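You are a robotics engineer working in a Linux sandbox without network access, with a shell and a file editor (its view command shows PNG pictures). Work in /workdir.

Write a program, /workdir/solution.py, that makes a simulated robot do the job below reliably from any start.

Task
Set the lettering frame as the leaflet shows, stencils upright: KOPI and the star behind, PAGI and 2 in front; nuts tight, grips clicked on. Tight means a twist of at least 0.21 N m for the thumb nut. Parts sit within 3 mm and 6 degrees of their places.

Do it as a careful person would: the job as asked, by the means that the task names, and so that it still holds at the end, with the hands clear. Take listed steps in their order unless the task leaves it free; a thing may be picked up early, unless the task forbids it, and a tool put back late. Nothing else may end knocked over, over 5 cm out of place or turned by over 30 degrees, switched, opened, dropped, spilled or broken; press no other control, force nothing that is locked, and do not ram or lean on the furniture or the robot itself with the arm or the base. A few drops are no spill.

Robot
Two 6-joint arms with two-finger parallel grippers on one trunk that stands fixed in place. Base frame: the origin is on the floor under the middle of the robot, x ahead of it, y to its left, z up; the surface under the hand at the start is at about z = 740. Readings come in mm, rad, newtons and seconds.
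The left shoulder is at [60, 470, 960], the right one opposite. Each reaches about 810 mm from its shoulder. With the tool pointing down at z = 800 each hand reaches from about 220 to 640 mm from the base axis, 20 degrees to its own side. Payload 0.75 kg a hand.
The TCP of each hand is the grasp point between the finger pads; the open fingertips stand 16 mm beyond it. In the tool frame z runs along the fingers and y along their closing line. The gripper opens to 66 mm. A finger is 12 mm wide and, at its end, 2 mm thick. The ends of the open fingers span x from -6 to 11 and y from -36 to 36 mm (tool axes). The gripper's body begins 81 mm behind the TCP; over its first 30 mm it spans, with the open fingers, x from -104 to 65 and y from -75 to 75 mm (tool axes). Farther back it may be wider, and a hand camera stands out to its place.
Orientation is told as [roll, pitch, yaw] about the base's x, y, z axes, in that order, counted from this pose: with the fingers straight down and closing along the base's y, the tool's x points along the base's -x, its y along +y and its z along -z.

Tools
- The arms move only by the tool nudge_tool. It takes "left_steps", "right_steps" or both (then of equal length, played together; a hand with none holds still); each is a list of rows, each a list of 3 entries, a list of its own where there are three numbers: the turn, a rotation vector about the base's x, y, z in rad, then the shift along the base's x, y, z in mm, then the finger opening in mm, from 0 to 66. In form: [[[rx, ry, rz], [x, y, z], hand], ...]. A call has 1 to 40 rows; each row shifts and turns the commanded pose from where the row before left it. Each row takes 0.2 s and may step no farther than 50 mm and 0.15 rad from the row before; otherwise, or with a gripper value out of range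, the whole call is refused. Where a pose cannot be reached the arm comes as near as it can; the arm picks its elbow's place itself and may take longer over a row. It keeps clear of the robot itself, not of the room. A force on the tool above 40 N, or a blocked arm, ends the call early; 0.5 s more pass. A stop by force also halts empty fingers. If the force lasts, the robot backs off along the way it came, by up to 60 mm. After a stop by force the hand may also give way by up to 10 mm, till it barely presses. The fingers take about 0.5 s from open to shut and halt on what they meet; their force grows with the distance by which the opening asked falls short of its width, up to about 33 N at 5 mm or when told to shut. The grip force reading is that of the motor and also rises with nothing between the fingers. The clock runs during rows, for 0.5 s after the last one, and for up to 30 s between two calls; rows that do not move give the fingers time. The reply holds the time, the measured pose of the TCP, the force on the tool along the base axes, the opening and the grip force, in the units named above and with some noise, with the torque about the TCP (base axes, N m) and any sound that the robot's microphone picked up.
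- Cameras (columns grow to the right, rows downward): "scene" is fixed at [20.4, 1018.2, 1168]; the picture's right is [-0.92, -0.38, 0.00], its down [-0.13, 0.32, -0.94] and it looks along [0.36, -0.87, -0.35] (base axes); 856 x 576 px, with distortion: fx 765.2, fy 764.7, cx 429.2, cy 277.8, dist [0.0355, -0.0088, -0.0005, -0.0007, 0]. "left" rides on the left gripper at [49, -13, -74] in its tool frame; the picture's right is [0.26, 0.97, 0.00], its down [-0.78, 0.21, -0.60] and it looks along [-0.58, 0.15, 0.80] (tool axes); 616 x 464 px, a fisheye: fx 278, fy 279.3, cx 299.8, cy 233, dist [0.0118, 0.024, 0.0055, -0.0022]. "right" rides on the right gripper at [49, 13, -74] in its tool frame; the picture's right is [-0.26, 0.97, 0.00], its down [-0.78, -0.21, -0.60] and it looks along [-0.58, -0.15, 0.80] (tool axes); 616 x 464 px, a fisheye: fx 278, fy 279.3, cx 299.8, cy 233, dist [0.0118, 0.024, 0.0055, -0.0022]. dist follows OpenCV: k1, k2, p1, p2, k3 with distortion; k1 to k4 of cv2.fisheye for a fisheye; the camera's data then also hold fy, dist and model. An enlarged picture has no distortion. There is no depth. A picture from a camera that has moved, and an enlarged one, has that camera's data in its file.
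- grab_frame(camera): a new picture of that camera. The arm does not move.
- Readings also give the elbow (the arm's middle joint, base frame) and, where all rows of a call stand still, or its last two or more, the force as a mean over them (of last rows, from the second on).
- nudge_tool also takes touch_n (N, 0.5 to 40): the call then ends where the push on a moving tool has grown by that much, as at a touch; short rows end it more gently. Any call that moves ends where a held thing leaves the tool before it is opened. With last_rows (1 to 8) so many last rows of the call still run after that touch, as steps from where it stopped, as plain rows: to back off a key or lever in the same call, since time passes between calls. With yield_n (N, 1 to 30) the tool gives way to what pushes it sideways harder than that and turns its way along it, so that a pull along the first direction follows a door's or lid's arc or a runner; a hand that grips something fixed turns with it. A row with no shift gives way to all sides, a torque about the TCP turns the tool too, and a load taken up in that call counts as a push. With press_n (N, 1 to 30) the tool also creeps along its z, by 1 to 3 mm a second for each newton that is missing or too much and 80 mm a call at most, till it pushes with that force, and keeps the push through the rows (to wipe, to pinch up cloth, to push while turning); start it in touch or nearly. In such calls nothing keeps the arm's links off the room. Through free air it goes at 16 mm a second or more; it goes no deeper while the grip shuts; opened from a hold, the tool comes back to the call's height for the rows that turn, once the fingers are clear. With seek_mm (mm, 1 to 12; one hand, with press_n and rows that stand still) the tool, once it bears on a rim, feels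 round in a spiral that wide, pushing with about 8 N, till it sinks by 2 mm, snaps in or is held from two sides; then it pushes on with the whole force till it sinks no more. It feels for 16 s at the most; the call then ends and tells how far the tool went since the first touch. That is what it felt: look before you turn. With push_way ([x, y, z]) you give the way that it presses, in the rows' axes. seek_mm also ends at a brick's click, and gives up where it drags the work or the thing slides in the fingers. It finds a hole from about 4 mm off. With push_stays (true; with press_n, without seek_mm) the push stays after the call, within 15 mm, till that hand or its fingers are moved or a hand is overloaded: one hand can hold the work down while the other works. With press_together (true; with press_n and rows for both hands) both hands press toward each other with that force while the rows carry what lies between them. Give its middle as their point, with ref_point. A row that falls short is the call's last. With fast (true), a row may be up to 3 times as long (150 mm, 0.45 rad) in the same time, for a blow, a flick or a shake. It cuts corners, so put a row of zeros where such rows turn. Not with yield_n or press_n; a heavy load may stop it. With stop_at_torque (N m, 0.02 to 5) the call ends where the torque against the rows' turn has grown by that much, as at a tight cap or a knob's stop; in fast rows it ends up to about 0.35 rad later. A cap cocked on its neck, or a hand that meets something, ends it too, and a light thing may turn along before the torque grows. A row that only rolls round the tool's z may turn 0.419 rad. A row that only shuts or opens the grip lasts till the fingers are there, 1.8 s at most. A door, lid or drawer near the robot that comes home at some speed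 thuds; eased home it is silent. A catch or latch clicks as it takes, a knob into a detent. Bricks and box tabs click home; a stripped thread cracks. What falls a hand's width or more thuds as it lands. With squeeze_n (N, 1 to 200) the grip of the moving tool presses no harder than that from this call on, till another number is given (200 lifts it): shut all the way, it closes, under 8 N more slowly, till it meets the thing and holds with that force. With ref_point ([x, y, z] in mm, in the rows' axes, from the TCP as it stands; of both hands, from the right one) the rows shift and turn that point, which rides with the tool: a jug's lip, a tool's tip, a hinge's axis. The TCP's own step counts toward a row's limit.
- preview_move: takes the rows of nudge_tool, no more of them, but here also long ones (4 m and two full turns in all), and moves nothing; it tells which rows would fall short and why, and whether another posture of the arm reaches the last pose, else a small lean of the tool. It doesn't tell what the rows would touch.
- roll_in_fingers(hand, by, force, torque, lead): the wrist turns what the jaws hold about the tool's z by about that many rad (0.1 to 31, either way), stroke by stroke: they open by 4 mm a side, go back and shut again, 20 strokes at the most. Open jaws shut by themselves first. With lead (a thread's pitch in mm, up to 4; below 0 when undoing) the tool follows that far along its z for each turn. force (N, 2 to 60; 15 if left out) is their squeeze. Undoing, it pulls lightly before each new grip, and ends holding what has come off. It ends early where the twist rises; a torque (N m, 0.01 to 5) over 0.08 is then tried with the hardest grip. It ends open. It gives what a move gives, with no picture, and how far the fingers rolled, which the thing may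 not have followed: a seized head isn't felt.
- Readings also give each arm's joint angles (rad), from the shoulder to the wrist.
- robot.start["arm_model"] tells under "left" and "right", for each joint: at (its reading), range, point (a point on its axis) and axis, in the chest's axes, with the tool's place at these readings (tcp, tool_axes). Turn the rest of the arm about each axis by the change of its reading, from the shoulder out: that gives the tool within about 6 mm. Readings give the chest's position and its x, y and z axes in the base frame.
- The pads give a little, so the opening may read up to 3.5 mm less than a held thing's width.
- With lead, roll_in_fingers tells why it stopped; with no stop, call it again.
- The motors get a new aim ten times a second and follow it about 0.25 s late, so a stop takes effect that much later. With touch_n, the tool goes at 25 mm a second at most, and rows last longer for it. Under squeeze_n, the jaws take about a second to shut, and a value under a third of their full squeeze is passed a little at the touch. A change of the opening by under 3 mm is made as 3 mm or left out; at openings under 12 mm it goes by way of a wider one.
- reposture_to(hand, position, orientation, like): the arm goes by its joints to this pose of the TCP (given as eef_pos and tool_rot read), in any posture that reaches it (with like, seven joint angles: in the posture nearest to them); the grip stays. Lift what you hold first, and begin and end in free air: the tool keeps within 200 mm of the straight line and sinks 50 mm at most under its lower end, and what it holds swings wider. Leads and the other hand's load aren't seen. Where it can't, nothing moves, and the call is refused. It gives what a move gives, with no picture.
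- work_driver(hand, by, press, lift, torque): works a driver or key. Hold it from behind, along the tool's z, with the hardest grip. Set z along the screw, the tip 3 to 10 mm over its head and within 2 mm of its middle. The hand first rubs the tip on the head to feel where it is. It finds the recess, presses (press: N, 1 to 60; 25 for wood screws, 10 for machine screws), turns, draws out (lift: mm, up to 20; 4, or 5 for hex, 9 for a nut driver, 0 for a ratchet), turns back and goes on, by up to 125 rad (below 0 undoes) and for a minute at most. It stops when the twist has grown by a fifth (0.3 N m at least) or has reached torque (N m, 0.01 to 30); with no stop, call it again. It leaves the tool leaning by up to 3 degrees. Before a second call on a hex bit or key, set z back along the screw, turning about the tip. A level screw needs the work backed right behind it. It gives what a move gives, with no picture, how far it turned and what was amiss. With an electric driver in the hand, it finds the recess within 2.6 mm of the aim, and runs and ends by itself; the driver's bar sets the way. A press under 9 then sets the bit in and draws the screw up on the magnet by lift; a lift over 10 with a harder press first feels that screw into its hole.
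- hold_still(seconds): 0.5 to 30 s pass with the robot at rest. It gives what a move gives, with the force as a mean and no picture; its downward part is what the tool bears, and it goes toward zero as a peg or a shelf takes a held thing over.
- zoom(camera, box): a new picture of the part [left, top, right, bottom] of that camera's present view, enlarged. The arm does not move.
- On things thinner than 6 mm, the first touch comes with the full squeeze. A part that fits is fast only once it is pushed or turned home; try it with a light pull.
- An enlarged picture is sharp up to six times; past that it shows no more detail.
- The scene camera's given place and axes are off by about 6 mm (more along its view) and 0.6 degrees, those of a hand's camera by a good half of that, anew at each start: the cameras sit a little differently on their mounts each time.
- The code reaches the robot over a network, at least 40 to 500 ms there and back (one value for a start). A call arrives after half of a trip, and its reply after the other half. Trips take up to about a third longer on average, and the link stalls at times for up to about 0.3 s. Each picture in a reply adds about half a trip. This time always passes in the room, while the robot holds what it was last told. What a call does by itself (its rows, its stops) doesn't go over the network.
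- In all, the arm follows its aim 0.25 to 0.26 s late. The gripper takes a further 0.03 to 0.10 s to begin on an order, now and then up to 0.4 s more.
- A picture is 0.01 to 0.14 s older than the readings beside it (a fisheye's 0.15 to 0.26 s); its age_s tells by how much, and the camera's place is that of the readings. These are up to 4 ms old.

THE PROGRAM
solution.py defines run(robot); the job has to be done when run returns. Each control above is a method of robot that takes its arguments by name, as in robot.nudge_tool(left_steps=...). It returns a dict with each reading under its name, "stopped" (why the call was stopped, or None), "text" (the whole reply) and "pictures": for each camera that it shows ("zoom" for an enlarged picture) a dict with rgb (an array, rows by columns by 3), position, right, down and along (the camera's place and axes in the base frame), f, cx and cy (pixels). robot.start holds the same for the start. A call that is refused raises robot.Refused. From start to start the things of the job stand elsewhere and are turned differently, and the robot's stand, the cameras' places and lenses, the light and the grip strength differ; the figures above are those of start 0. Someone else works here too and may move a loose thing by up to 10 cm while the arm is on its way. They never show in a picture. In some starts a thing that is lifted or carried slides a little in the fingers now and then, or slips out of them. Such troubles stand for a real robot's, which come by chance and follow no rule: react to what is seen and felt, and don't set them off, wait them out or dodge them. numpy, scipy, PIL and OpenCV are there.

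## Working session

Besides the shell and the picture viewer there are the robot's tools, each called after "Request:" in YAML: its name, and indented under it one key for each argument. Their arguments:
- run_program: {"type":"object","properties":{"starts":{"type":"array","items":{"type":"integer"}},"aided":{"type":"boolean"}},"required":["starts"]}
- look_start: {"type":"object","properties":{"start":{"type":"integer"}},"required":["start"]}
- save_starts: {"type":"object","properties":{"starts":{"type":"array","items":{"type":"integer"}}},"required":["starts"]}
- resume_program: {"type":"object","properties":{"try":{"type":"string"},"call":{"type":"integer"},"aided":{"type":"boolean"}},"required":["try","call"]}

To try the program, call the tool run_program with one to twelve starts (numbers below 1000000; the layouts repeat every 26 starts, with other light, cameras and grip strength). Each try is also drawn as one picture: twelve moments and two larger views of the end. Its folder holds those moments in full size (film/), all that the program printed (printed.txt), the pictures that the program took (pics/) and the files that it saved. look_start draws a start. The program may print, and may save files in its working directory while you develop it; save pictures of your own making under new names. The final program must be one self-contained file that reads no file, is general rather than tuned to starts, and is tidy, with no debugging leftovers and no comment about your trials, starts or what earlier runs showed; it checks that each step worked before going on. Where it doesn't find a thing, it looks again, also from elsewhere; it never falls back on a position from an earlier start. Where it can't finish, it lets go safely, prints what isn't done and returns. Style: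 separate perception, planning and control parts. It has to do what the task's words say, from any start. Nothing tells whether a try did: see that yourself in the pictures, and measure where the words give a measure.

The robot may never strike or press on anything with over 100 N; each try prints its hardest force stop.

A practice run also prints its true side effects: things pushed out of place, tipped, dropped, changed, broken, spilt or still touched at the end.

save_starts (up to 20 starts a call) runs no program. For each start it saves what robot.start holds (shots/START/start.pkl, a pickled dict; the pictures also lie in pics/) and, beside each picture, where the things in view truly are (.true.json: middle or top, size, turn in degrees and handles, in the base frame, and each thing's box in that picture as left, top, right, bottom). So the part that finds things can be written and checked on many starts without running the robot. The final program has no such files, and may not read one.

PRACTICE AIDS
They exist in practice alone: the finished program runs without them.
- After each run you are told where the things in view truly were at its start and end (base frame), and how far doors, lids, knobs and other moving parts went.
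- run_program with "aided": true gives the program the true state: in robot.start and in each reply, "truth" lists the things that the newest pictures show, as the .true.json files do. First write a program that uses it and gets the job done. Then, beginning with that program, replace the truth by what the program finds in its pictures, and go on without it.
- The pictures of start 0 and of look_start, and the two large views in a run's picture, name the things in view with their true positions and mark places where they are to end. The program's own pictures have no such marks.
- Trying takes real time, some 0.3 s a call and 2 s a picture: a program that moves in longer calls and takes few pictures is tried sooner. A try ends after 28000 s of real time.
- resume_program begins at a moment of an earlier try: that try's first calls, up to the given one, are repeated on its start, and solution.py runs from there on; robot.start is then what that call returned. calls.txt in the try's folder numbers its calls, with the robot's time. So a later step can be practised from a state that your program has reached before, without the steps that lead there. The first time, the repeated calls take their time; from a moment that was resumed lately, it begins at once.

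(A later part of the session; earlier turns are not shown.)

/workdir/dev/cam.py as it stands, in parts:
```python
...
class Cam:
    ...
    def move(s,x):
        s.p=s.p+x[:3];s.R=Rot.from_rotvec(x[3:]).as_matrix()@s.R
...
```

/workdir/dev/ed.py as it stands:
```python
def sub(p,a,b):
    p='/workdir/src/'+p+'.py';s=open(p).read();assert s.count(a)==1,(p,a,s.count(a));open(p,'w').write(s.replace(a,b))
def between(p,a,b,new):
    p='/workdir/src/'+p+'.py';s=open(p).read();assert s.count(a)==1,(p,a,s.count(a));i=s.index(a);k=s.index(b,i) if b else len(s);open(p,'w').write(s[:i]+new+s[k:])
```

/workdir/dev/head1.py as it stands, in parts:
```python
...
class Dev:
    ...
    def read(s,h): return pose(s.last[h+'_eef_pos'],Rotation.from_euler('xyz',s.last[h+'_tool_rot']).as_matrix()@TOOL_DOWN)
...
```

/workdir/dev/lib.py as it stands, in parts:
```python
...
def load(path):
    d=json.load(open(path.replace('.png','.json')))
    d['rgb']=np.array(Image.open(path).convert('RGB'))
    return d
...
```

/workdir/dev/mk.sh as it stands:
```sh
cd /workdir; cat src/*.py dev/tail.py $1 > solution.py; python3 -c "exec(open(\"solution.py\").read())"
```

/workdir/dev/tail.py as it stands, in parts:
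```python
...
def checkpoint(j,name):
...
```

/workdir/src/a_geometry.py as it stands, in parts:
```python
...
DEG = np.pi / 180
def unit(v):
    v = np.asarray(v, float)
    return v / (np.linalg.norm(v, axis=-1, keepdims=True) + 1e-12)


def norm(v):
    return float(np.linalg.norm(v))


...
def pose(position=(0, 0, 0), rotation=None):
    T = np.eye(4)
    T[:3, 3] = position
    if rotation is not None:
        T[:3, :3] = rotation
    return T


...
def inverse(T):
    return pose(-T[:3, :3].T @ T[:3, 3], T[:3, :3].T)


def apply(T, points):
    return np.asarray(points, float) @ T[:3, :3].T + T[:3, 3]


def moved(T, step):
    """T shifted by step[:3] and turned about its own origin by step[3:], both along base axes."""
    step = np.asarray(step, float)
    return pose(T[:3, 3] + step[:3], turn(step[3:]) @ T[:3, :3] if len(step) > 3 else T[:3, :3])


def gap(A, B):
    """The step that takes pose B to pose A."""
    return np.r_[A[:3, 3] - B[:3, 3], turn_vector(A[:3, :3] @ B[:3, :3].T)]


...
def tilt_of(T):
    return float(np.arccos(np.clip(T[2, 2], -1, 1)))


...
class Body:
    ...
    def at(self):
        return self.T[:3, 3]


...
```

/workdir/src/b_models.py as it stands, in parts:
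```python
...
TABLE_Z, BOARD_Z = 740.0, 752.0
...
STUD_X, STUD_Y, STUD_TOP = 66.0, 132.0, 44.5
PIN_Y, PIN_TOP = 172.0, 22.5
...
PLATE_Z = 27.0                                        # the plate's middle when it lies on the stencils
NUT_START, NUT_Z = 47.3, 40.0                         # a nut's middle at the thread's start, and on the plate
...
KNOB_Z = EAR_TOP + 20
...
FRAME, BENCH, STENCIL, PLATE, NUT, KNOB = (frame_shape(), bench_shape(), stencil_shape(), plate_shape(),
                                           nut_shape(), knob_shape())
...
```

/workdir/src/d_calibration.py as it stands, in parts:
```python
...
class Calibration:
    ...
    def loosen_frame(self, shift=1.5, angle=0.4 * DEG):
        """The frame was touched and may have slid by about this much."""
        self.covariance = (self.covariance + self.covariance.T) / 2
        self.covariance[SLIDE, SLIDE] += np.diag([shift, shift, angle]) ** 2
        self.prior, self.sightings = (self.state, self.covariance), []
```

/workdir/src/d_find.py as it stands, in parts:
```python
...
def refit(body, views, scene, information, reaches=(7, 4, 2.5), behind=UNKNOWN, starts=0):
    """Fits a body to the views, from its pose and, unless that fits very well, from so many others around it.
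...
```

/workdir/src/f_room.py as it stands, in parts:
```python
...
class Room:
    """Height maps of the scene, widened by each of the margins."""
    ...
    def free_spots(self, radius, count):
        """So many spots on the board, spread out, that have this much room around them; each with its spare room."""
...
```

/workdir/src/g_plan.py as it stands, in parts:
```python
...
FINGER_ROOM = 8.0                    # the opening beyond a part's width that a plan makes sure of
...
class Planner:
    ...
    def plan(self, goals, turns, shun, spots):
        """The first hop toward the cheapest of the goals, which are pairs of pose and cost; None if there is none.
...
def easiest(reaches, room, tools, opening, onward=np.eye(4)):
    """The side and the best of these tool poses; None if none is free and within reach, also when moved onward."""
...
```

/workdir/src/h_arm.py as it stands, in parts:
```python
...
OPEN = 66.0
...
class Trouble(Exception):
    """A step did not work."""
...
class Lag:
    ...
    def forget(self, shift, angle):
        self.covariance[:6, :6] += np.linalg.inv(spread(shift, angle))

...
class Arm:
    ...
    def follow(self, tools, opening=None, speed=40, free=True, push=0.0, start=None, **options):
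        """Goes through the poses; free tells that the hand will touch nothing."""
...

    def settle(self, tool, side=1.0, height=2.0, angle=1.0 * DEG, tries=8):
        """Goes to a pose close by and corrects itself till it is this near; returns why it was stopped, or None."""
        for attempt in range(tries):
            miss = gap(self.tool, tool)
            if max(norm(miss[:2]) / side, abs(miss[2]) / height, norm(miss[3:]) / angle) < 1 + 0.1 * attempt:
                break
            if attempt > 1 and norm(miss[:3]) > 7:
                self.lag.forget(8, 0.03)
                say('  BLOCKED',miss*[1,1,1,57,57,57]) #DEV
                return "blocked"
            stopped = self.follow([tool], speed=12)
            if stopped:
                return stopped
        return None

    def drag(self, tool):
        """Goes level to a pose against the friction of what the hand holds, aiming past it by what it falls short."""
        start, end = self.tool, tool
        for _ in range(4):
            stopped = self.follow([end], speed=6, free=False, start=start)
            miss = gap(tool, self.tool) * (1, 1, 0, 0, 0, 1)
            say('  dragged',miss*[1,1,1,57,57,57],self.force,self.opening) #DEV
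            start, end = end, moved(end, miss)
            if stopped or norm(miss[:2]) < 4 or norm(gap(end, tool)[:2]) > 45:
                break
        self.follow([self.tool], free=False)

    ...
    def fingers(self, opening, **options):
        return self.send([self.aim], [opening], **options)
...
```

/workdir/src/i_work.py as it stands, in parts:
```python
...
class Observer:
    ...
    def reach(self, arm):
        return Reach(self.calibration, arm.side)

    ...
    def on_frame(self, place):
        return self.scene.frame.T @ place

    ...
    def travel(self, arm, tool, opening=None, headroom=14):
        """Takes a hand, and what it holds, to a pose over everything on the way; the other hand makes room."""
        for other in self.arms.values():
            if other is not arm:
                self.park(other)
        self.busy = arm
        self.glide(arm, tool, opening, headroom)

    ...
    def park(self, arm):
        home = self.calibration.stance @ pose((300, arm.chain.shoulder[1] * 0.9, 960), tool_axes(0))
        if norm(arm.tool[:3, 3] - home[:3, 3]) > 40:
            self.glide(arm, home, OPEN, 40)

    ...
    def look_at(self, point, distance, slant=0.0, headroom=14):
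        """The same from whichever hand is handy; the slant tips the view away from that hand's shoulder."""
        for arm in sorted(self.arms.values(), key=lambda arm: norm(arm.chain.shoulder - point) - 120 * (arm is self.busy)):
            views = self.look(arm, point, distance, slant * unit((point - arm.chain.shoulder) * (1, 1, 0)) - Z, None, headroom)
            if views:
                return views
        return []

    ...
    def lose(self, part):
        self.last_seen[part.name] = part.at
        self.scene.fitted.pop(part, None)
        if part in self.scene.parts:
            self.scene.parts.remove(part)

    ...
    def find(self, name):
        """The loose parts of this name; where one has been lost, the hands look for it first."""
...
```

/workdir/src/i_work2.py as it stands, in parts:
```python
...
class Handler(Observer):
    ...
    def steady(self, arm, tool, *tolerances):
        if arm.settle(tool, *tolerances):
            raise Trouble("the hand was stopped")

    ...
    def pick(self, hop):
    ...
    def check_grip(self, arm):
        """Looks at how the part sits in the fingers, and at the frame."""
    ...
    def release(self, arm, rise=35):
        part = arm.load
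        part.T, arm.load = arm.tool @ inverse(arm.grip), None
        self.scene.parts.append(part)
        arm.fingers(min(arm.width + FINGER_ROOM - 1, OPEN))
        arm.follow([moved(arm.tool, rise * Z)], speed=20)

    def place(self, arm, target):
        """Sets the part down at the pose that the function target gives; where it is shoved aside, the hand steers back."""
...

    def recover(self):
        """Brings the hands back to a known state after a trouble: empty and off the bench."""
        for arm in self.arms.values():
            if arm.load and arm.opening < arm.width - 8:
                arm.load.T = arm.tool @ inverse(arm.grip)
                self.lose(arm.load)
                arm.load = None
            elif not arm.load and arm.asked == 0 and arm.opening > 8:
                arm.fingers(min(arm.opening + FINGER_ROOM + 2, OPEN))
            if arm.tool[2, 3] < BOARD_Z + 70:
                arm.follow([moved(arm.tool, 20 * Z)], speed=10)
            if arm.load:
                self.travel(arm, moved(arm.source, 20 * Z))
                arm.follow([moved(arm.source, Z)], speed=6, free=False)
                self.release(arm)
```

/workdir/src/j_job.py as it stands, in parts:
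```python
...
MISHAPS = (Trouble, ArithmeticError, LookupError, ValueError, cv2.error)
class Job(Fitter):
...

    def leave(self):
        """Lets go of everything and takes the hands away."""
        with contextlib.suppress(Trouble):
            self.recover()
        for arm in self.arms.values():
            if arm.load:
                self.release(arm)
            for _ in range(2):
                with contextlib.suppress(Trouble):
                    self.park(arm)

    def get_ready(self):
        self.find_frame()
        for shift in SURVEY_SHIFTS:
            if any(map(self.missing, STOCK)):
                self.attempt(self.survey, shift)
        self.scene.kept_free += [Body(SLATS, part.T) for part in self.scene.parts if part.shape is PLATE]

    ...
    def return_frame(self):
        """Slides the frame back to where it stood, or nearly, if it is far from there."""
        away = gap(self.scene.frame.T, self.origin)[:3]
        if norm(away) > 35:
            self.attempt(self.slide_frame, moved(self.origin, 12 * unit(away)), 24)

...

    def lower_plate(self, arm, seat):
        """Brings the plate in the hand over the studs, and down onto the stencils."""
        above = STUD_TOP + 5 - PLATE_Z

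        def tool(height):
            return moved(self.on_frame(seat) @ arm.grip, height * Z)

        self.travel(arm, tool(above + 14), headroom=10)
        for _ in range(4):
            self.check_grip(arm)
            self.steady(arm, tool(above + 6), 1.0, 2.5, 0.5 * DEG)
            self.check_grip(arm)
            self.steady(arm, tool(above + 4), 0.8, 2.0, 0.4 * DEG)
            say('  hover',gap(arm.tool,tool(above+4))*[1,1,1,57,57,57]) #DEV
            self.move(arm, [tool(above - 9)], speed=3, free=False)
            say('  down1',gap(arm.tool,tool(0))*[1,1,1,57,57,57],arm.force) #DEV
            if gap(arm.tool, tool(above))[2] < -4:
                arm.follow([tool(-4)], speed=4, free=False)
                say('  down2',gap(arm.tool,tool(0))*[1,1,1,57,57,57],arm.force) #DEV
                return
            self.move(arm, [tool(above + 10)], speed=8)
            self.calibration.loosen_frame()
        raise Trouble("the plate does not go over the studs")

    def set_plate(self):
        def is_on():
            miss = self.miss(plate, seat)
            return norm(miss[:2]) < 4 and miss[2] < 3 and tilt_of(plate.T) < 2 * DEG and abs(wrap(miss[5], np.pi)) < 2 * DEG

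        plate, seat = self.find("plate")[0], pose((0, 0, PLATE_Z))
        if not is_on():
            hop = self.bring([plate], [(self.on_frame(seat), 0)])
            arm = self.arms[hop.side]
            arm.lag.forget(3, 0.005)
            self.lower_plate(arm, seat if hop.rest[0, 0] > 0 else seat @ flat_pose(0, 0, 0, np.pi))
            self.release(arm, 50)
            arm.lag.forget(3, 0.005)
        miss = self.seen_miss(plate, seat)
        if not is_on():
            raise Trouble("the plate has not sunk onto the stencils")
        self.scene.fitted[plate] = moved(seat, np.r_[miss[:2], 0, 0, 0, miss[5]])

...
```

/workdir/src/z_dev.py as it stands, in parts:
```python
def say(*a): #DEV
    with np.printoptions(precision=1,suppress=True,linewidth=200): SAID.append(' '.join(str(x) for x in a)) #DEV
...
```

View /workdir/dev/a.png

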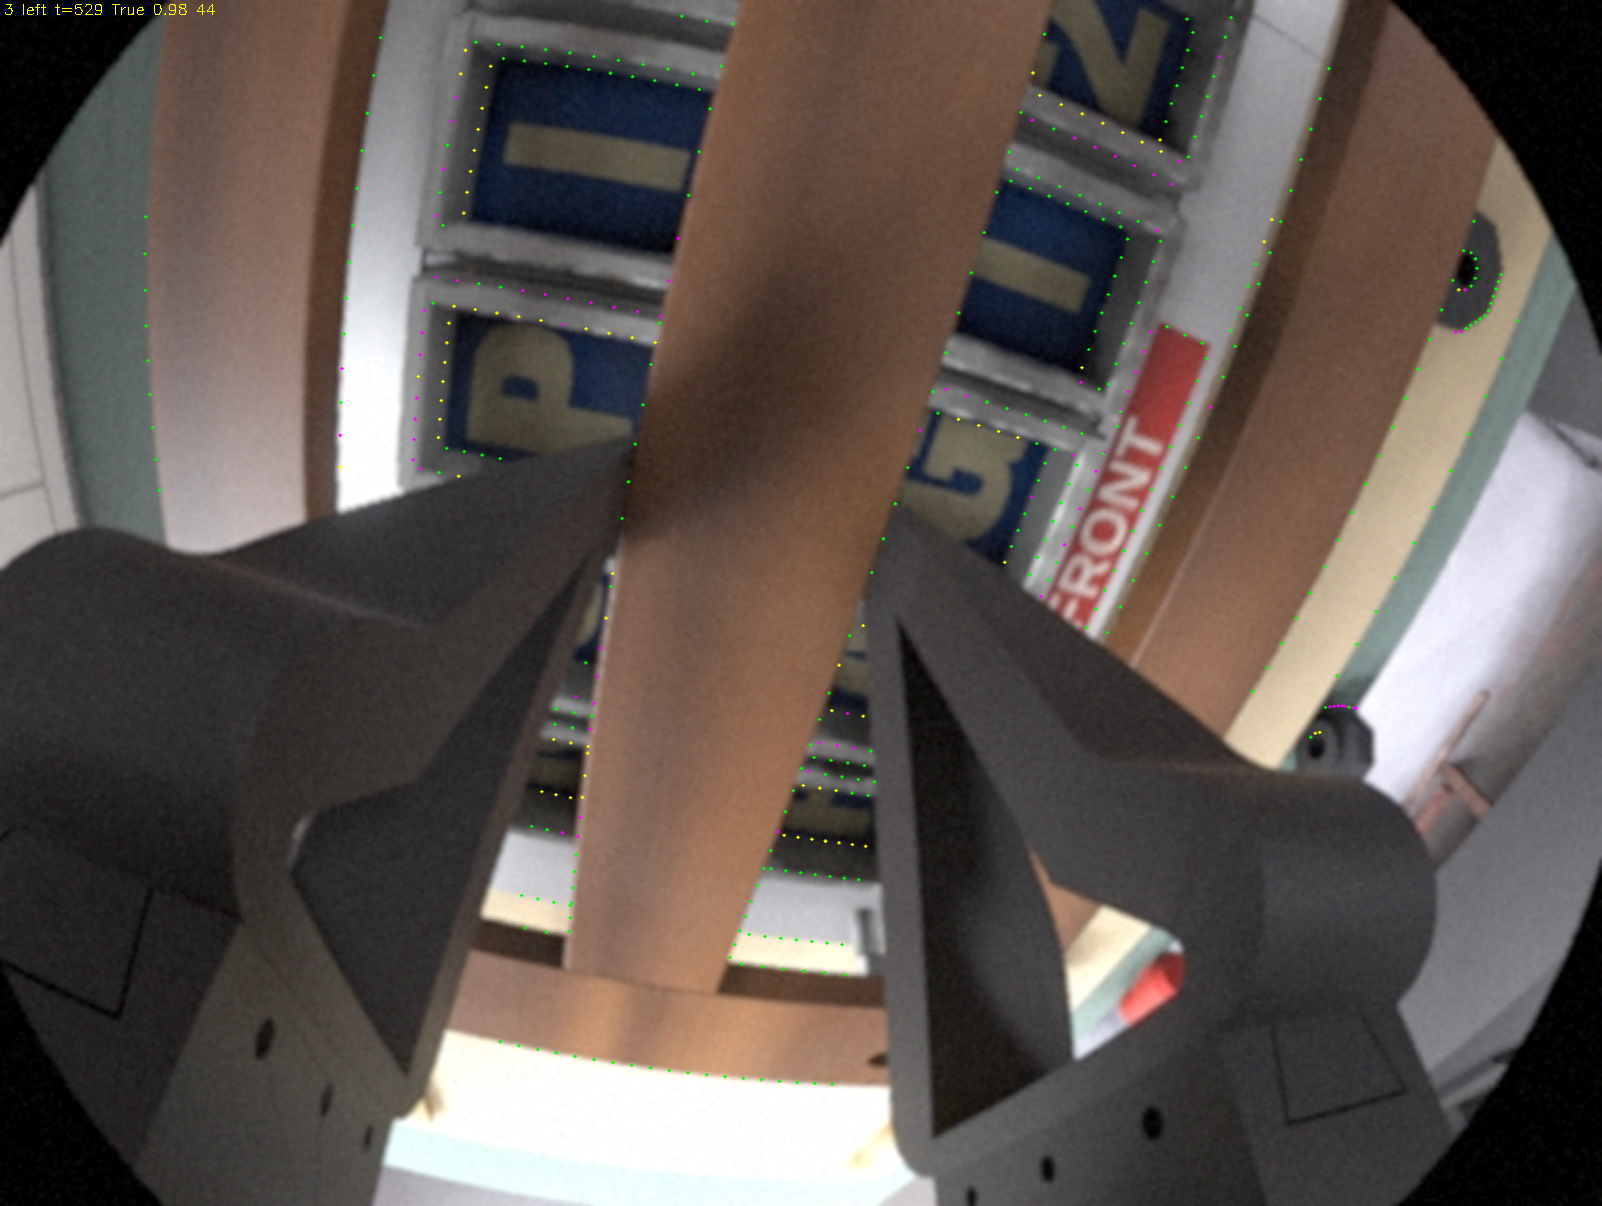

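View /workdir/dev/b.png

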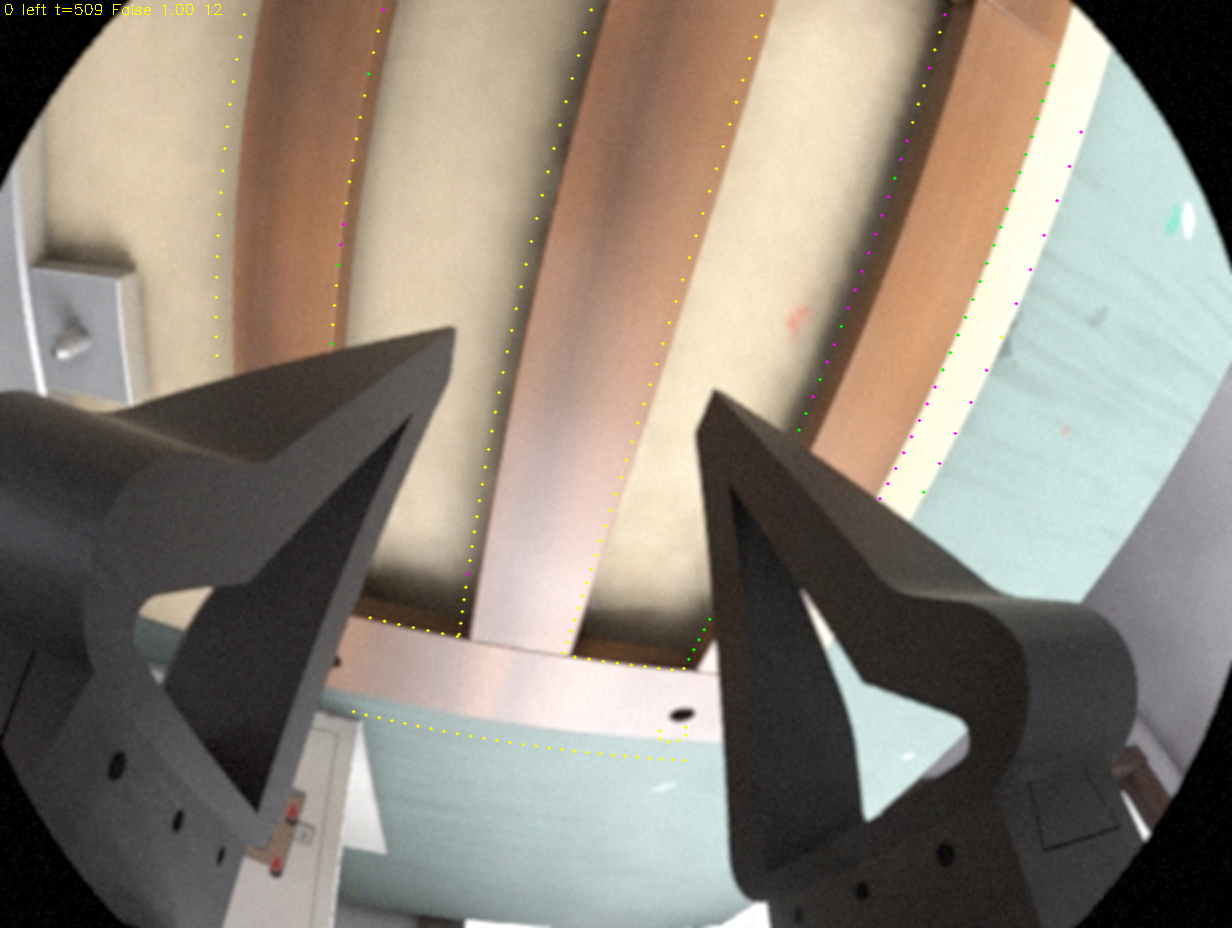

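```bash
cd /workdir && cat > /tmp/e1.py <<'E'
exec(open('/workdir/dev/ed.py').read())
between('h_arm','    def settle(self','    def drag(self','''    def settle(self, tool, side=1.0, height=2.0, angle=1.0 * DEG, tries=8):
        """Goes to a pose close by and corrects itself till it is this near; returns why it was stopped, or None."""
        wide_misses = 0
        for attempt in range(tries):
            miss = gap(self.tool, tool)
            if max(norm(miss[:2]) / side, abs(miss[2]) / height, norm(miss[3:]) / angle) < 1 + 0.1 * attempt:
                break
            if attempt > 1 and norm(miss[:3]) > 7:
                self.lag.forget(8, 0.03)
                wide_misses += 1
                say('  BLOCKED?',wide_misses,miss[:3],self.force) #DEV
                if wide_misses > 2 or self.force @ unit(miss[:3]) > 5:
                    return "blocked"
            stopped = self.follow([tool], speed=12)
            if stopped:
                return stopped
        return None

''')
between('j_job','    def lower_plate(self','    def set_plate(self','''    def lower_plate(self, arm, seat):
        """Brings the plate in the hand over the studs, and down onto the stencils.

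        The camera tells least well how the plate sits along its length, so the tries are spread out that way.
        """
        def tool(height, along=0.0):
            return self.on_frame(moved(seat, (0, along, height))) @ arm.grip

        above, taken = STUD_TOP + 5 - PLATE_Z, seat @ arm.grip
        self.travel(arm, tool(above + 14), headroom=10)
        self.check_grip(arm)
        for along in (0, 2, -2, 4, -4, 0, 6, -6):
            self.steady(arm, tool(above + 6, along), 1.5, 2.5, 0.5 * DEG)
            self.check_grip(arm)
            along += np.clip(gap(taken, seat @ arm.grip)[1] / 2, -2, 2)
            self.steady(arm, tool(above + 4, along), 0.8, 2.0, 0.4 * DEG)
            say('  hover',round(along,1),gap(arm.tool,tool(above+4))*[1,1,1,57,57,57]) #DEV
            self.move(arm, [tool(above - 9, along)], speed=3, free=False)
            say('  down1',gap(arm.tool,tool(0))*[1,1,1,57,57,57],arm.force) #DEV
            if gap(arm.tool, tool(above))[2] < -4:
                arm.follow([tool(-4, along)], speed=4, free=False)
                say('  down2',gap(arm.tool,tool(0))*[1,1,1,57,57,57],arm.force) #DEV
                return
            self.move(arm, [tool(above + 12, along)], speed=8)
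            self.calibration.loosen_frame()
        raise Trouble("the plate does not go over the studs")

''')
between('i_work2','    def recover(self',None,'''    def put_back(self, arm):
        """Lays the part in the hand where it was taken; a nut or grip, which could roll off an edge, goes on the open board."""
        tool, shape = arm.source, arm.load.shape
        if shape in (NUT, KNOB):
            room, rest = Room(self.scene), tool @ inverse(arm.grip)
            foot = np.r_[rest[:2, 3], apply(rest, shape.corners)[:, 2].min()]
            tools = [moved(tool, spot[:3] - foot) for spot in room.free_spots(shape.radius + 12, 40)]
            choice = tools and easiest([self.reach(arm)], room, np.array(tools), arm.width + FINGER_ROOM)
            tool = choice[1] if choice else tool
        self.travel(arm, moved(tool, 20 * Z))
        arm.follow([moved(tool, Z)], speed=6, free=False)
        self.release(arm)

    def recover(self):
        """Brings the hands back to a known state after a trouble: empty and off the bench."""
        for arm in self.arms.values():
            if arm.load and arm.opening < arm.width - 8:
                arm.load.T = arm.tool @ inverse(arm.grip)
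                self.lose(arm.load)
                arm.load = None
            elif not arm.load and arm.asked == 0 and arm.opening > 8:
                arm.fingers(min(arm.opening + FINGER_ROOM + 2, OPEN))
            if arm.tool[2, 3] < BOARD_Z + 70:
                arm.follow([moved(arm.tool, 20 * Z)], speed=10)
            if arm.load:
                self.put_back(arm)
''')
between('j_job','    def leave(self','    def get_ready','''    def leave(self):
        """Lets go of everything, sees that the frame is back, and takes the hands away."""
        for step in (self.recover, self.return_frame):
            with contextlib.suppress(*MISHAPS):
                step()
        for arm in self.arms.values():
            if arm.load:
                self.release(arm)
            for _ in range(2):
                with contextlib.suppress(Trouble):
                    self.park(arm)

''')
E
python3 /tmp/e1.py; cat src/a_geometry.py | head -50; cat src/d_find.py
```

```text
"""Sets the lettering frame: ten stencils, the clamp plate, four thumb nuts, two lifting grips.

The file has five parts: geometry, part models, perception, planning, control and, last, the job.
Lengths are in mm, angles in rad; poses are 4 x 4 matrices in the robot's base frame.
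"""
import contextlib
import copy
import functools
import itertools

import cv2
import numpy as np
from scipy import ndimage
from scipy.linalg import block_diag
from scipy.optimize import linear_sum_assignment
from scipy.spatial import ConvexHull
from scipy.spatial.transform import Rotation

# =====================================================================================
# Geometry
# =====================================================================================

X, Y, Z = np.eye(3)
DEG = np.pi / 180


def unit(v):
    v = np.asarray(v, float)
    return v / (np.linalg.norm(v, axis=-1, keepdims=True) + 1e-12)


def norm(v):
    return float(np.linalg.norm(v))


def wrap(angle, period=2 * np.pi):
    return (angle + period / 2) % period - period / 2


def turn(vector):
    """Rotation matrix of a rotation vector."""
    return cv2.Rodrigues(np.asarray(vector, float).copy())[0]


def turn_vector(matrix):
    return Rotation.from_matrix(matrix).as_rotvec()


def pose(position=(0, 0, 0), rotation=None):
    T = np.eye(4)


# =====================================================================================
# Perception: finding things
# =====================================================================================

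VIEW_PLAY = spread(0.7, 0.4 * DEG)


def level_grid(xs, ys, z, cell):
    """Points on a level; rows run along x, columns along y."""
    x, y = np.meshgrid(*(np.arange(first, last + 1e-6 * cell, cell) for first, last in (xs, ys)), indexing="ij")
    return np.dstack([x, y, np.full(x.shape, float(z))])


def seen_at(view, points, bodies=()):
    """How the picture looks at these points, and which of them it shows."""
    shown = view.visible(points.reshape(-1, 3), bodies).reshape(points.shape[:-1])
    return view.sample(view.looks, view.project(points)), shown


def detail(values, shown, reach):
    """The values less their local mean; zero where nothing is shown."""
    weight = shown.astype(np.float32)
    mean = cv2.GaussianBlur(values * weight[..., None], (0, 0), reach)
    return (values - mean / (cv2.GaussianBlur(weight, (0, 0), reach)[..., None] + 1e-3)) * weight[..., None]


def best_places(scores, count, apart):
    """Indices of the highest peaks; the last two axes are places."""
    scores, found = scores.copy(), []
    for _ in range(count):
        index = np.unravel_index(scores.argmax(), scores.shape)
        found.append((scores[index], index))
        i, j = index[-2:]
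        scores[..., max(i - apart, 0):i + apart + 1, max(j - apart, 0):j + apart + 1] = -np.inf
    return found


def flat_guesses(views, shape, level, xs, ys, yaws, count, contrast=0.5, cell=3.0):
    """Poses (x, y, yaw) at which a flat shape, seen from above on the board, best matches the pictures' hues."""
    grid = level_grid(xs, ys, level, cell)
    total, weight = np.zeros(grid.shape[:2] + (2,), np.float32), np.zeros(grid.shape[:2], np.float32)
    for view in views:
        looks, shown = seen_at(view, grid)
        total += np.clip(detail(looks[..., 1:], shown, 30 / cell), -contrast, contrast)
        weight += shown
    hues = total / np.maximum(weight, 1)[..., None]
    half = cell * np.ceil(shape.radius / cell + 3)
    patch = level_grid((-half, half), (-half, half), 0, cell)
    scores = []
    for yaw in yaws:
        eye = Z * 1e4
        paint = cast([Body(shape, flat_pose(0, 0, 0, yaw))], eye, unit(patch.reshape(-1, 3) - eye))[1]
        model = LOOKS[np.where(paint == UNKNOWN, BOARD, paint), 1:].reshape(patch.shape[:2] + (2,))
        near = ndimage.binary_dilation((paint != UNKNOWN).reshape(patch.shape[:2]), iterations=int(15 / cell))
        model = np.clip(detail(model.astype(np.float32), near, 30 / cell), -0.5, 0.5)
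        scores.append(sum(cv2.filter2D(hues[..., k], -1, model[..., k], borderType=cv2.BORDER_CONSTANT)
                          for k in range(2)) / (model ** 2).sum())
    return [np.r_[grid[i, j, :2], yaws[k]] for _, (k, i, j) in best_places(np.array(scores), count, int(30 / cell))]


def colour_cast(view, scene):
    """How the light and the camera shift the looks in this view, judged by the board."""
    points = apply(scene.bench.T, level_grid(BOARD_X, BOARD_Y, 0, 12)).reshape(-1, 3)
    looks, shown = seen_at(view, points, scene.bodies)
    weights = 1 / np.linalg.norm(points[shown] - view.at, axis=1) ** 2
    if shown.sum() < 20:
        return np.zeros(3)
    return np.quantile(looks[shown], 0.5, axis=0, weights=weights, method="inverted_cdf") - LOOKS[BOARD]


def ramp(values, low, high):
    return np.clip((values - low) / (high - low), 0, 1)


def closed(image, radius):
    """The image with its dark spots up to this radius filled in."""
    disc = cv2.getStructuringElement(cv2.MORPH_ELLIPSE, (2 * int(radius) + 1,) * 2)
    return cv2.morphologyEx(image.astype(np.float32), cv2.MORPH_CLOSE, disc)


def telltale(shape, looks, shown, cell):
    """For looks on a level grid: how surely each shows the colour that marks this kind of part."""
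    light, red_blue, red_green = np.moveaxis(looks, -1, 0)
    if shape is KNOB:
        return ramp(red_green, 0.42, 0.7)
    if shape is STENCIL:
        return ramp(-red_blue, 0.35, 0.6)
    around = closed(np.where(shown, light, 0), 26 / cell)
    return ramp(around - light, 0.15, 0.45) * ramp(np.abs(red_blue), 0.25, 0.12) * ramp(np.abs(red_green), 0.11, 0.05)


def hint_map(shape, views, scene, heights, cell=3.0):
    """Points just over the known surfaces, and how much the views tell of an unknown part at each."""
    grid = apply(scene.bench.T, level_grid((TABLE_EDGE - 25, BOARD_X[1] + 15), np.multiply(BOARD_Y, 1.04), 0, cell))
    ground = heights(grid.reshape(-1, 3)).reshape(grid.shape[:2])
    grid[..., 2] = np.maximum(ground + {STENCIL: 3.3, NUT: 10, KNOB: 14}[shape], BOARD_Z)
    total, weight = np.zeros(grid.shape[:2]), np.full(grid.shape[:2], 0.15)
    for view in views:
        rays = unit(grid - view.at).reshape(-1, 3)
        depth, paint, owner = cast(scene.bodies + view.hand, view.at, rays)
        pixels = view.project(grid)
        explained = (paint == FINGER) | (paint == RED) | (paint == BLACK) | (paint == BLUE)
        shown = view.inside(pixels) & ~ndimage.binary_dilation(explained.reshape(grid.shape[:2]), iterations=2)
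        worth = shown * (rays[:, 2] ** 2).reshape(shown.shape) * ramp(np.linalg.norm(grid - view.at, axis=-1), 520, 250)
        total += worth * telltale(shape, view.sample(view.looks, pixels) - colour_cast(view, scene), shown, cell)
        weight += worth
    return grid, total / weight


def axis_turns(rings, spins):
    """Rotations that tip z by each ring's angle toward so many headings, after each spin about z."""
    return [turn(Z * 2 * np.pi * k / count) @ turn(Y * tip * DEG) @ turn(Z * spin * DEG)
            for tip, count in rings for k in range(count) for spin in spins]


# The ways in which a part may lie, the usual ones first.
POSTURES = {
    STENCIL: [axis_turns([(0, 1)], range(0, 180, 15)),
              axis_turns([(20, 6), (180, 1)], range(0, 180, 22)) + axis_turns([(90, 16)], (0, 90))],
    NUT: [axis_turns([(0, 1), (180, 1)], (0, 15, 30)),
          axis_turns([(22, 8), (50, 12), (130, 12), (158, 8)], (0, 22.5)) + axis_turns([(90, 16)], (0,))],
    KNOB: [axis_turns([(0, 1), (180, 1), (55, 12), (83, 16), (110, 12)], (0,))],
    PLATE: [axis_turns([(0, 1)], (0,))]}


def nearest_views(views, point, scene, count):
    """The views that show the surroundings of a point best; newer ones count for more."""
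    ring = point + 16 * np.array([X, Y, -X, -Y, Z, 2 * X, 2 * Y, -2 * X, -2 * Y])
    worth = [view.visible(ring, scene.fixtures, 12).mean() ** 2 / norm(point - view.at) for view in views]
    order = np.argsort(worth)[::-1][:count]
    return [views[k] for k in order if worth[k] > 0.25 * worth[order[0]] and worth[k] > 0]


def lowest_gap(shape, T, heights):
    """How far a part at this pose floats over what is under it."""
    points = apply(T, PART_SKINS[shape])
    return float(np.sort(points[:, 2] - heights(points))[1])


def refit(body, views, scene, information, reaches=(7, 4, 2.5), behind=UNKNOWN, starts=0):
    """Fits a body to the views, from its pose and, unless that fits very well, from so many others around it.

    Several views may turn a little against each other. Returns the best fit's merit from 0 to 1.
    """
    def fit_from(T):
        body.T, probes = T, [copy.copy(view) for view in views]
        things = [body] + probes[1:]
        outlines, _ = fit([(probe, body) for probe in probes], things, expected, held, scene.bodies, reaches,
                          limit=250, behind=behind)
        step = np.concatenate([gap(thing.T, T) for thing, T in zip(things, expected)])
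        body.outlines = outlines #DEV
        return merit_of(outlines, tolerance) - 0.001 * (step @ held @ step), body.T

    expected = [body.T] + [view.T for view in views[1:]]
    held = block_diag(information, *[VIEW_PLAY] * len(views[1:]))
    magnification = max(view.focal[0] / norm(view.at - apply(body.T, body.shape.middle)) for view in views)
    tolerance = 1.8 if body.shape is PLATE else np.clip(0.47 * magnification, 0.9, 2.5)
    fits = [fit_from(body.T)]
    if starts and fits[0][0] < 0.8:
        fits += map(fit_from, promising_poses(Body(body.shape, expected[0]), views, scene.bodies, information, behind, starts))
    merit, body.T = max(fits, key=lambda result: result[0])
    return merit


def rim_centre(seed, views, cell=1.5):
    """The middle of the pale rim of a stencil near the seed, at the seed's level."""
    grid = level_grid((-66, 66), (-66, 66), 0, cell)
    ridges, weight = 0, 0.3
    for view in views:
        looks, shown = seen_at(view, seed + grid)
        pale = looks[..., 0] - np.abs(looks[..., 1] - np.median(looks[..., 1]) + 0.3)
        ridges, weight = ridges + shown * ramp(pale + closed(-pale, 5 / cell), 0.05, 0.3), weight + shown
    scores = 0
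    for yaw in np.arange(0, 180, 10) * DEG:
        outside = (np.abs(grid[20:-20, 20:-20] @ turn(Z * yaw))[..., :2] - (23.75, 17.75)).max(-1)
        ring = (np.abs(outside) < 2.5).astype(np.float32)
        scores = np.maximum(scores, cv2.filter2D((ridges / weight).astype(np.float32), -1, ring / ring.sum()))
    scores *= np.linalg.norm(grid, axis=-1) < 32
    return seed + grid[np.unravel_index(scores.argmax(), scores.shape)]


def search_pose(shape, seed, views, scene, heights):
    """The likeliest pose of a part near the seed, and its merit from 0 to 1."""
    shifts = level_grid((-10, 10), (-10, 10), 0, 2.5).reshape(-1, 3)
    levels = np.unique(np.quantile(heights(seed + shifts * shape.radius / 12), (0.25, 0.85), method="nearest").round())
    seeds = [rim_centre(np.r_[seed[:2], level + 16], views) if shape is STENCIL else seed for level in levels]
    best, merit = None, 0
    for group, rotations in enumerate(POSTURES[shape]):
        trials = []
        for rotation, (level, seed) in itertools.product(rotations, zip(levels, seeds)):
            body = Body(shape, pose((*seed[:2], level - (shape.corners @ rotation[2]).min()), rotation))
            outlines = [o for o in (Outline(view, body, scene.bodies, 50) for view in views) if len(o)]
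            if outlines:
                scores = sum(edge_scores([o], o.view.project(apply(body.T, o.local) + shifts[:, None]), 3) * len(o)
                             for o in outlines) / (sum(map(len, outlines)) + 10)
                trials.append((scores.max(), moved(body.T, shifts[scores.argmax()])))
        for _, T in sorted(trials, key=lambda trial: -trial[0])[:12 if group or shape is KNOB else 4]:
            body = Body(shape, T)
            worth = refit(body, views, scene, spread(6, 20 * DEG), (6, 5, 4, 2.5))
            worth -= min(0.05 * max(abs(lowest_gap(shape, body.T, heights)) - 1.5, 0), 0.25)
            if worth > merit:
                best, merit = body, worth
            if merit > 0.8:
                break
        if merit > 0.72:
            break
    return best, merit


def is_plausible(body, views, scene):
    """Whether a body is apart from the known parts; a nut, whose colour tells little, must show more than one edge."""
    core = body.at + 5 * np.array([X, Y, -X, -Y])
    outlines = [Outline(view, body, scene.bodies) for view in views]
    return (height_map(scene.parts)[map_cells(core)].max() < body.at[2]
            and all(norm(body.at - part.at) > 0.8 * body.shape.radius for part in scene.parts if part.shape is body.shape)
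            and (body.shape is not NUT or any(len(o) > 10 and norm(o.normals.mean(0)) < 0.85 for o in outlines)))


def levelled(T):
    """The pose with its z axis turned upright."""
    axis = np.cross(T[:3, 2], Z)
    return moved(T, np.r_[0, 0, 0, unit(axis) * tilt_of(T)])


def grounded(body, view, heights):
    """The pose of a body that lies about on level ground, once it is moved along the line of sight to touch it."""
    T = levelled(body.T) if tilt_of(body.T) < 6 * DEG else body.T
    air, ray = lowest_gap(body.shape, T, heights), unit(body.at - view.at)
    if abs(air) > 5 or ray[2] > -0.4 or np.ptp(heights(apply(T, PART_SKINS[body.shape]))) > 1:
        return body.T
    return moved(T, -ray * air / ray[2])


def find_parts(shape, count, views, scene, heights, cell=3.0):
    """Adds to the scene up to so many parts of this shape that the views show and the scene lacks."""
    grid, hints = hint_map(shape, views, scene, heights, cell)
    hints = cv2.GaussianBlur(hints, (0, 0), (10 if shape is STENCIL else 7) / cell)
    found = []
    for _ in range(count + 6):
        seed = grid[np.unravel_index(hints.argmax(), hints.shape)]
        if len(found) == count or hints.max() < (0.008 if shape is STENCIL else 0.25):
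            break
        near = nearest_views(views, seed, scene, 4)
        body, merit = search_pose(shape, seed, near, scene, heights)
        LOGF.append((shape,seed,hints.max(),merit,body,near)) #DEV
        hints[np.linalg.norm((grid - seed)[..., :2], axis=-1) < 16] = 0
        on_frame = body and heights(body.at[None])[0] > BOARD_Z + 3
        if merit > (0.68 if on_frame and shape is not STENCIL else 0.56) and is_plausible(body, near, scene):
            body.T = grounded(body, near[0], heights)
            found.append(body)
            scene.parts.append(body)
            hints[np.linalg.norm((grid - body.at)[..., :2], axis=-1) < 1.1 * shape.radius] = 0
    return found
LOGF=[] #DEV


def find_plate(views, scene, heights):
    """Adds the clamp plate to the scene if the views show it lying about flat, on the board or on the frame."""
    corners = apply(scene.bench.T, BENCH.solids[0].corners)
    xs, ys = np.c_[corners.min(0) - 60, corners.max(0) + 60][:2]
    shifts = level_grid((-12, 12), (-30, 30), 0, 2.0).reshape(-1, 3)
    best, most = [], 0.6
    for level in (13, PLATE_Z + 2, STUD_TOP + 3):
        guesses = [flat_pose(x, y, BOARD_Z + level, yaw) for x, y, yaw in
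                   flat_guesses(views, PLATE, BOARD_Z + level + 4, xs, ys, np.arange(0, 180, 5) * DEG, 12, 0.08)]
        for T in [T for T in guesses if lowest_gap(PLATE, T, heights) > -3][:5]:
            plate, near = Body(PLATE, T), nearest_views(views, T[:3, 3], scene, 5)
            for _ in range(2):
                outlines = [o for o in (Outline(view, plate, scene.bodies, 150) for view in near) if len(o)]
                if sum(map(len, outlines)) > 100 and most < 0.75:
                    scores = sum(edge_scores([o], o.view.project(apply(plate.T, o.local + shifts[:, None])), 3) * len(o)
                                 for o in outlines)
                    plate.T = plate.T @ pose(shifts[scores.argmax()])
                    merit = refit(plate, near, scene, spread((8, 8, 4), 3 * DEG), (9, 6, 4, 2.5))
                    LOGF.append((PLATE,merit,copy.copy(plate))) #DEV
                    if merit > most and lowest_gap(PLATE, plate.T, heights) > -5:
                        best, most = [copy.copy(plate)], merit
        if best:
            break
    scene.parts += best
    return best


def aligned_views(body, views, scene):
    """Copies of the best views of a body, each moved till the body's outline lies on its edges.

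    If none fits, a body that has no name yet gets them as they are.
    """
    near, aligned = nearest_views(views, body.at, scene, 4), []
    for view in map(copy.copy, near):
        probe = Body(body.shape, body.T)
        with scene.without(body):
            merit = refit(probe, [view], scene, spread((3, 3, 1.5), 2 * DEG), starts=2)
        if merit > 0.55:
            view.T = body.T @ inverse(probe.T) @ view.T
            aligned.append(view)
    return aligned or ([] if body.name else near)


def floor_picture(body, views):
    """A stencil's floor as the views show it: 1 in the sign, 0 beside it; and how well each cell was seen."""
    points = apply(body.T, level_grid((18, -18), (13.5, -13.5), -5, -1.5))
    total, weight = 0, np.full(points.shape[:2], 1e-6)
    for view in views:
        shown = ndimage.binary_erosion(view.visible(points.reshape(-1, 3), [Body(STENCIL_WALLS, body.T)])
                                       .reshape(weight.shape), border_value=1)
        if shown.sum() > 60:
            red = view.sample(view.colour, view.project(points))[..., 0]
            bright = np.maximum(ndimage.maximum_filter(red * shown, 5), 0.6 * np.quantile(red[shown], 0.92))
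            worth = shown * (150 / norm(view.at - body.at)) ** 4 * (unit(view.at - body.at) @ body.T[:3, 2]) ** 2
            total, weight = total + worth * ramp(red / bright, 0.35, 0.85), weight + worth
    return total / weight, np.minimum(weight / 0.03, 1)


def sign_misfits(body, views):
    """How badly each of the signs fits a stencil, as its axes stand and turned half round."""
    picture, weight = floor_picture(body, views)
    nudges = list(itertools.product((-1, 0, 1), repeat=2))
    return np.array([[min((weight * (picture - np.roll(GLYPHS[sign][::way, ::way], nudge, (0, 1))) ** 2).sum()
                          for nudge in nudges) for way in (1, -1)] for sign in SIGNS])


def other_reading(stencil, view):
    """The sign and the turn of its top, if a close view clearly shows others than an upright stencil is taken to have."""
    misfits = sign_misfits(stencil, [view])
    say('  sign',stencil.name,misfits[SIGNS.index(stencil.name)],SIGNS[misfits.min(1).argmin()],np.sort(misfits.ravel())[:3]) #DEV
    readings = {(SIGNS[sign], 0 if SIGNS[sign] in SYMMETRIC else way * np.pi)
                for sign, way in np.argwhere(misfits < 1.5 * misfits.min() + 5)}
    if stencil.T[2, 2] > 0.9 and len(readings) == 1 and (stencil.name, 0) not in readings:
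        return readings.pop()
    return None


def name_stencils(spare_names, views, scene):
    """Deals out their own and the spare names to the loose stencils, and turns their x axes to the tops of the signs."""
    stencils = [part for part in scene.loose if part.shape is STENCIL]
    names = spare_names + [stencil.name for stencil in stencils if stencil.name]
    misfits = np.array([sign_misfits(s, aligned_views(s, views, scene)) for s in stencils])
    misfits = misfits[:, [SIGNS.index(name) for name in names]]
    misfits[..., 0] -= [[12 * (stencil.name == name) for name in names] for stencil in stencils]
    for row, column in zip(*linear_sum_assignment(misfits.min(2))):
        stencil, name, way = stencils[row], names[column], misfits[row, column].argmin()
        if name in SYMMETRIC:
            way = stencil.name != name and stencil.T[0, 0] < 0
        stencil.name, stencil.T = name, stencil.T @ flat_pose(0, 0, 0, way * np.pi)
```

```bash
cd /workdir && cat > /tmp/e2.py <<'E'
exec(open('/workdir/dev/ed.py').read())
sub('j_job','        if norm(away) > 35:','        if self.sight.calibrated and norm(away) > 35:')
E
python3 /tmp/e2.py; cat > dev/exp16.py <<'E'
RESUME='/workdir/runs/035_start55/s4.ckpt'
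def main(j):
    j.attempt(j.set_plate);say('DONE plate');checkpoint(j,'s5')
    for name,goal in (('nut',j.studs[0].place(NUT_START+5)),('grip',pose((0,PIN_Y,KNOB_Z)))):
        p=min(j.find(name),key=lambda p:p.at[0])
        hop=j.plan([p],[(j.on_frame(goal),0)]);j.pick(hop);j.recover();say('put back',p.at,tilt_of(p.T)/DEG)
        V=j.look_at(p.at,150);say('  refit',j.refit(p,V,False),p.merit,p.at,tilt_of(p.T)/DEG)
E
sh dev/mk.sh dev/exp16.py
```

```text
(no output)
```

Request:
resume_program:
  try: "035_start55"
  call: 334

```text
start 55: the program ran to its end; ended at 578 s after 54 calls; force stops 0; side effects: none; picture: runs/037_start55/film.png
truly, at the start (base frame, mm): letter k stencil middle [523.0, -104.0, 760.0], turned -57.0 degrees; letter o stencil middle [347.0, -184.0, 760.0], turned -90.0 degrees; letter p stencil middle [596.0, -40.0, 760.0], turned -90.0 degrees; letter i stencil middle [430.0, -112.0, 760.0], turned -90.0 degrees; star stencil middle [596.0, -184.0, 760.0], turned -90.0 degrees; letter p stencil middle [347.0, -40.0, 760.0], turned -90.0 degrees; letter a stencil middle [430.0, -184.0, 760.0], turned -90.0 degrees; letter g stencil middle [596.0, -112.0, 760.0], turned -90.0 degrees; letter i stencil middle [513.0, -40.0, 760.0], turned -90.0 degrees; number two stencil middle [337.0, -106.0, 760.0], turned 20.0 degrees; clamp plate middle [471.0, 535.0, 765.0], turned 0.0 degrees; thumb nut middle [356.0, 386.0, 760.0], turned 1.0 degrees; thumb nut middle [356.0, 120.0, 760.0], turned -64.0 degrees; thumb nut middle [288.0, 261.0, 754.0], turned 92.0 degrees; thumb nut middle [358.0, 300.0, 760.0], turned 110.0 degrees; lifting grip middle [266.0, 405.0, 753.0], turned -173.0 degrees
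truly, at the end (base frame, mm): letter k stencil middle [540.0, 299.0, 766.0], turned -90.0 degrees; letter o stencil middle [540.0, 255.0, 766.0], turned -90.0 degrees; letter p stencil middle [462.0, 299.0, 766.0], turned -90.0 degrees; letter i stencil middle [540.0, 166.0, 766.0], turned -90.0 degrees; star stencil middle [541.0, 121.0, 766.0], turned -90.0 degrees; letter p stencil middle [540.0, 211.0, 766.0], turned -90.0 degrees; letter a stencil middle [462.0, 254.0, 766.0], turned -90.0 degrees; letter g stencil middle [463.0, 210.0, 766.0], turned -90.0 degrees; letter i stencil middle [462.0, 166.0, 766.0], turned -90.0 degrees; number two stencil middle [463.0, 120.0, 766.0], turned -90.0 degrees; clamp plate middle [501.0, 211.0, 779.0], turned 90.0 degrees; thumb nut middle [356.0, 386.0, 760.0], turned 1.0 degrees; thumb nut middle [356.0, 120.0, 760.0], turned -64.0 degrees; thumb nut middle [418.0, 419.0, 766.0], turned 91.0 degrees; thumb nut middle [358.0, 300.0, 760.0], turned 110.0 degrees; lifting grip middle [435.0, 493.0, 765.0], turned -175.0 degrees
OK troubles 0 bugs 0 MB 217
```

```bash
cd /workdir; cat runs/037_start55/said.txt | cut -c1-200
```

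```text
pick plate [476.2 528.8 769.4] left 33 [ 0 -7  0] skew 0 cost 3.2 last True t 505.9
  seen 0.78 [-4.8  2.5 -3.3] view 0
  miss [ 0.1 -0.3 -0.4] opening 32.6 grip force 33.7
  grip 0.83 [-4.  -0.3 -0.8] [ 0.1  0.9 -0.3] view 1 True 0.94 66 [-0.1  0.1  0.1]
  [2] left NOT PLACED 0.67 28 2 [-0.2 -0.1  0.2] [-0.   0.1  0. ]
  grip 0.8 [-1.1  0.   0.1] [0.2 0.1 0. ] view 2 False 0.67 28 [-0.2 -0.1  0.2]
  hover 2.0 [-0.6  2.   0.2  0.  -0.   0.4]
  down1 [ 2.5  0.4 20.9 -0.4 -0.6  0.2] [-3.7  2.8 12.6]
  [3] left NOT PLACED 0.72 29 1 [ 0.1 -0.  -0.1] [-0.  -0.1 -0. ]
  grip 0.84 [-0.3  0.2 -0.2] [-0.4  0.3 -0. ] view 3 False 0.72 29 [ 0.1 -0.  -0.1]
  hover 4.0 [0.6 4.8 1.3 0.1 0.1 0.2]
  down1 [-0.7  4.5 11.9  0.1  0.2  0.1] [0.5 0.1 0.8]
  down2 [ 0.1  4.3 -0.2 -0.  -0.4  0.1] [ 0.7 -0.2  6. ]
  [4] left NOT PLACED 0.94 30 1 [ 0.1 -0.  -0.2] [-0.  -0.1  0. ]
  seated plate 0.71 [-0.5 -0.1  0.1] [ 0.2  0.2 -0.4] slide [ 0.2 -1.3  0. ] view 5
DONE plate
CHECKPOINT s5 t 538.4
pick nut [288.4 255.4 754. ] left 27.5 [ 1 -7 -2] skew 0 cost 9.8 last False t 538.4
  seen 0.71 [ 1.2 -0.6 -0.1] view 6
  miss [ 0.8  0.3 -0.7] opening 26.6 grip force 32.8
put back [419.4 415.2 766. ] 88.14057752440353
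  refit True 0.7294894905606526 [419.3 414.  765.2] 87.10266747131327
pick grip [268.  401.2 754.7] left 27.5 [98 49  0] skew 0 cost 7.5 last True t 555.4
  seen 0.61 [-1.3 -4.3 -0.2] view 8
  miss [ 0.6 -0.4  0.8] opening 26.2 grip force 32.8
put back [431.7 485.7 767.6] 79.4732418251061
  refit True 0.6146626212603151 [436.3 489.6 765.2] 78.78318960314466
```

```bash
cd /workdir && cp -r src dev/old/src_038 && sh dev/mk.sh dev/full.py; df -h /workdir | tail -1
```

```text
/dev/vda        252G  2.0G   80G   3% /
```

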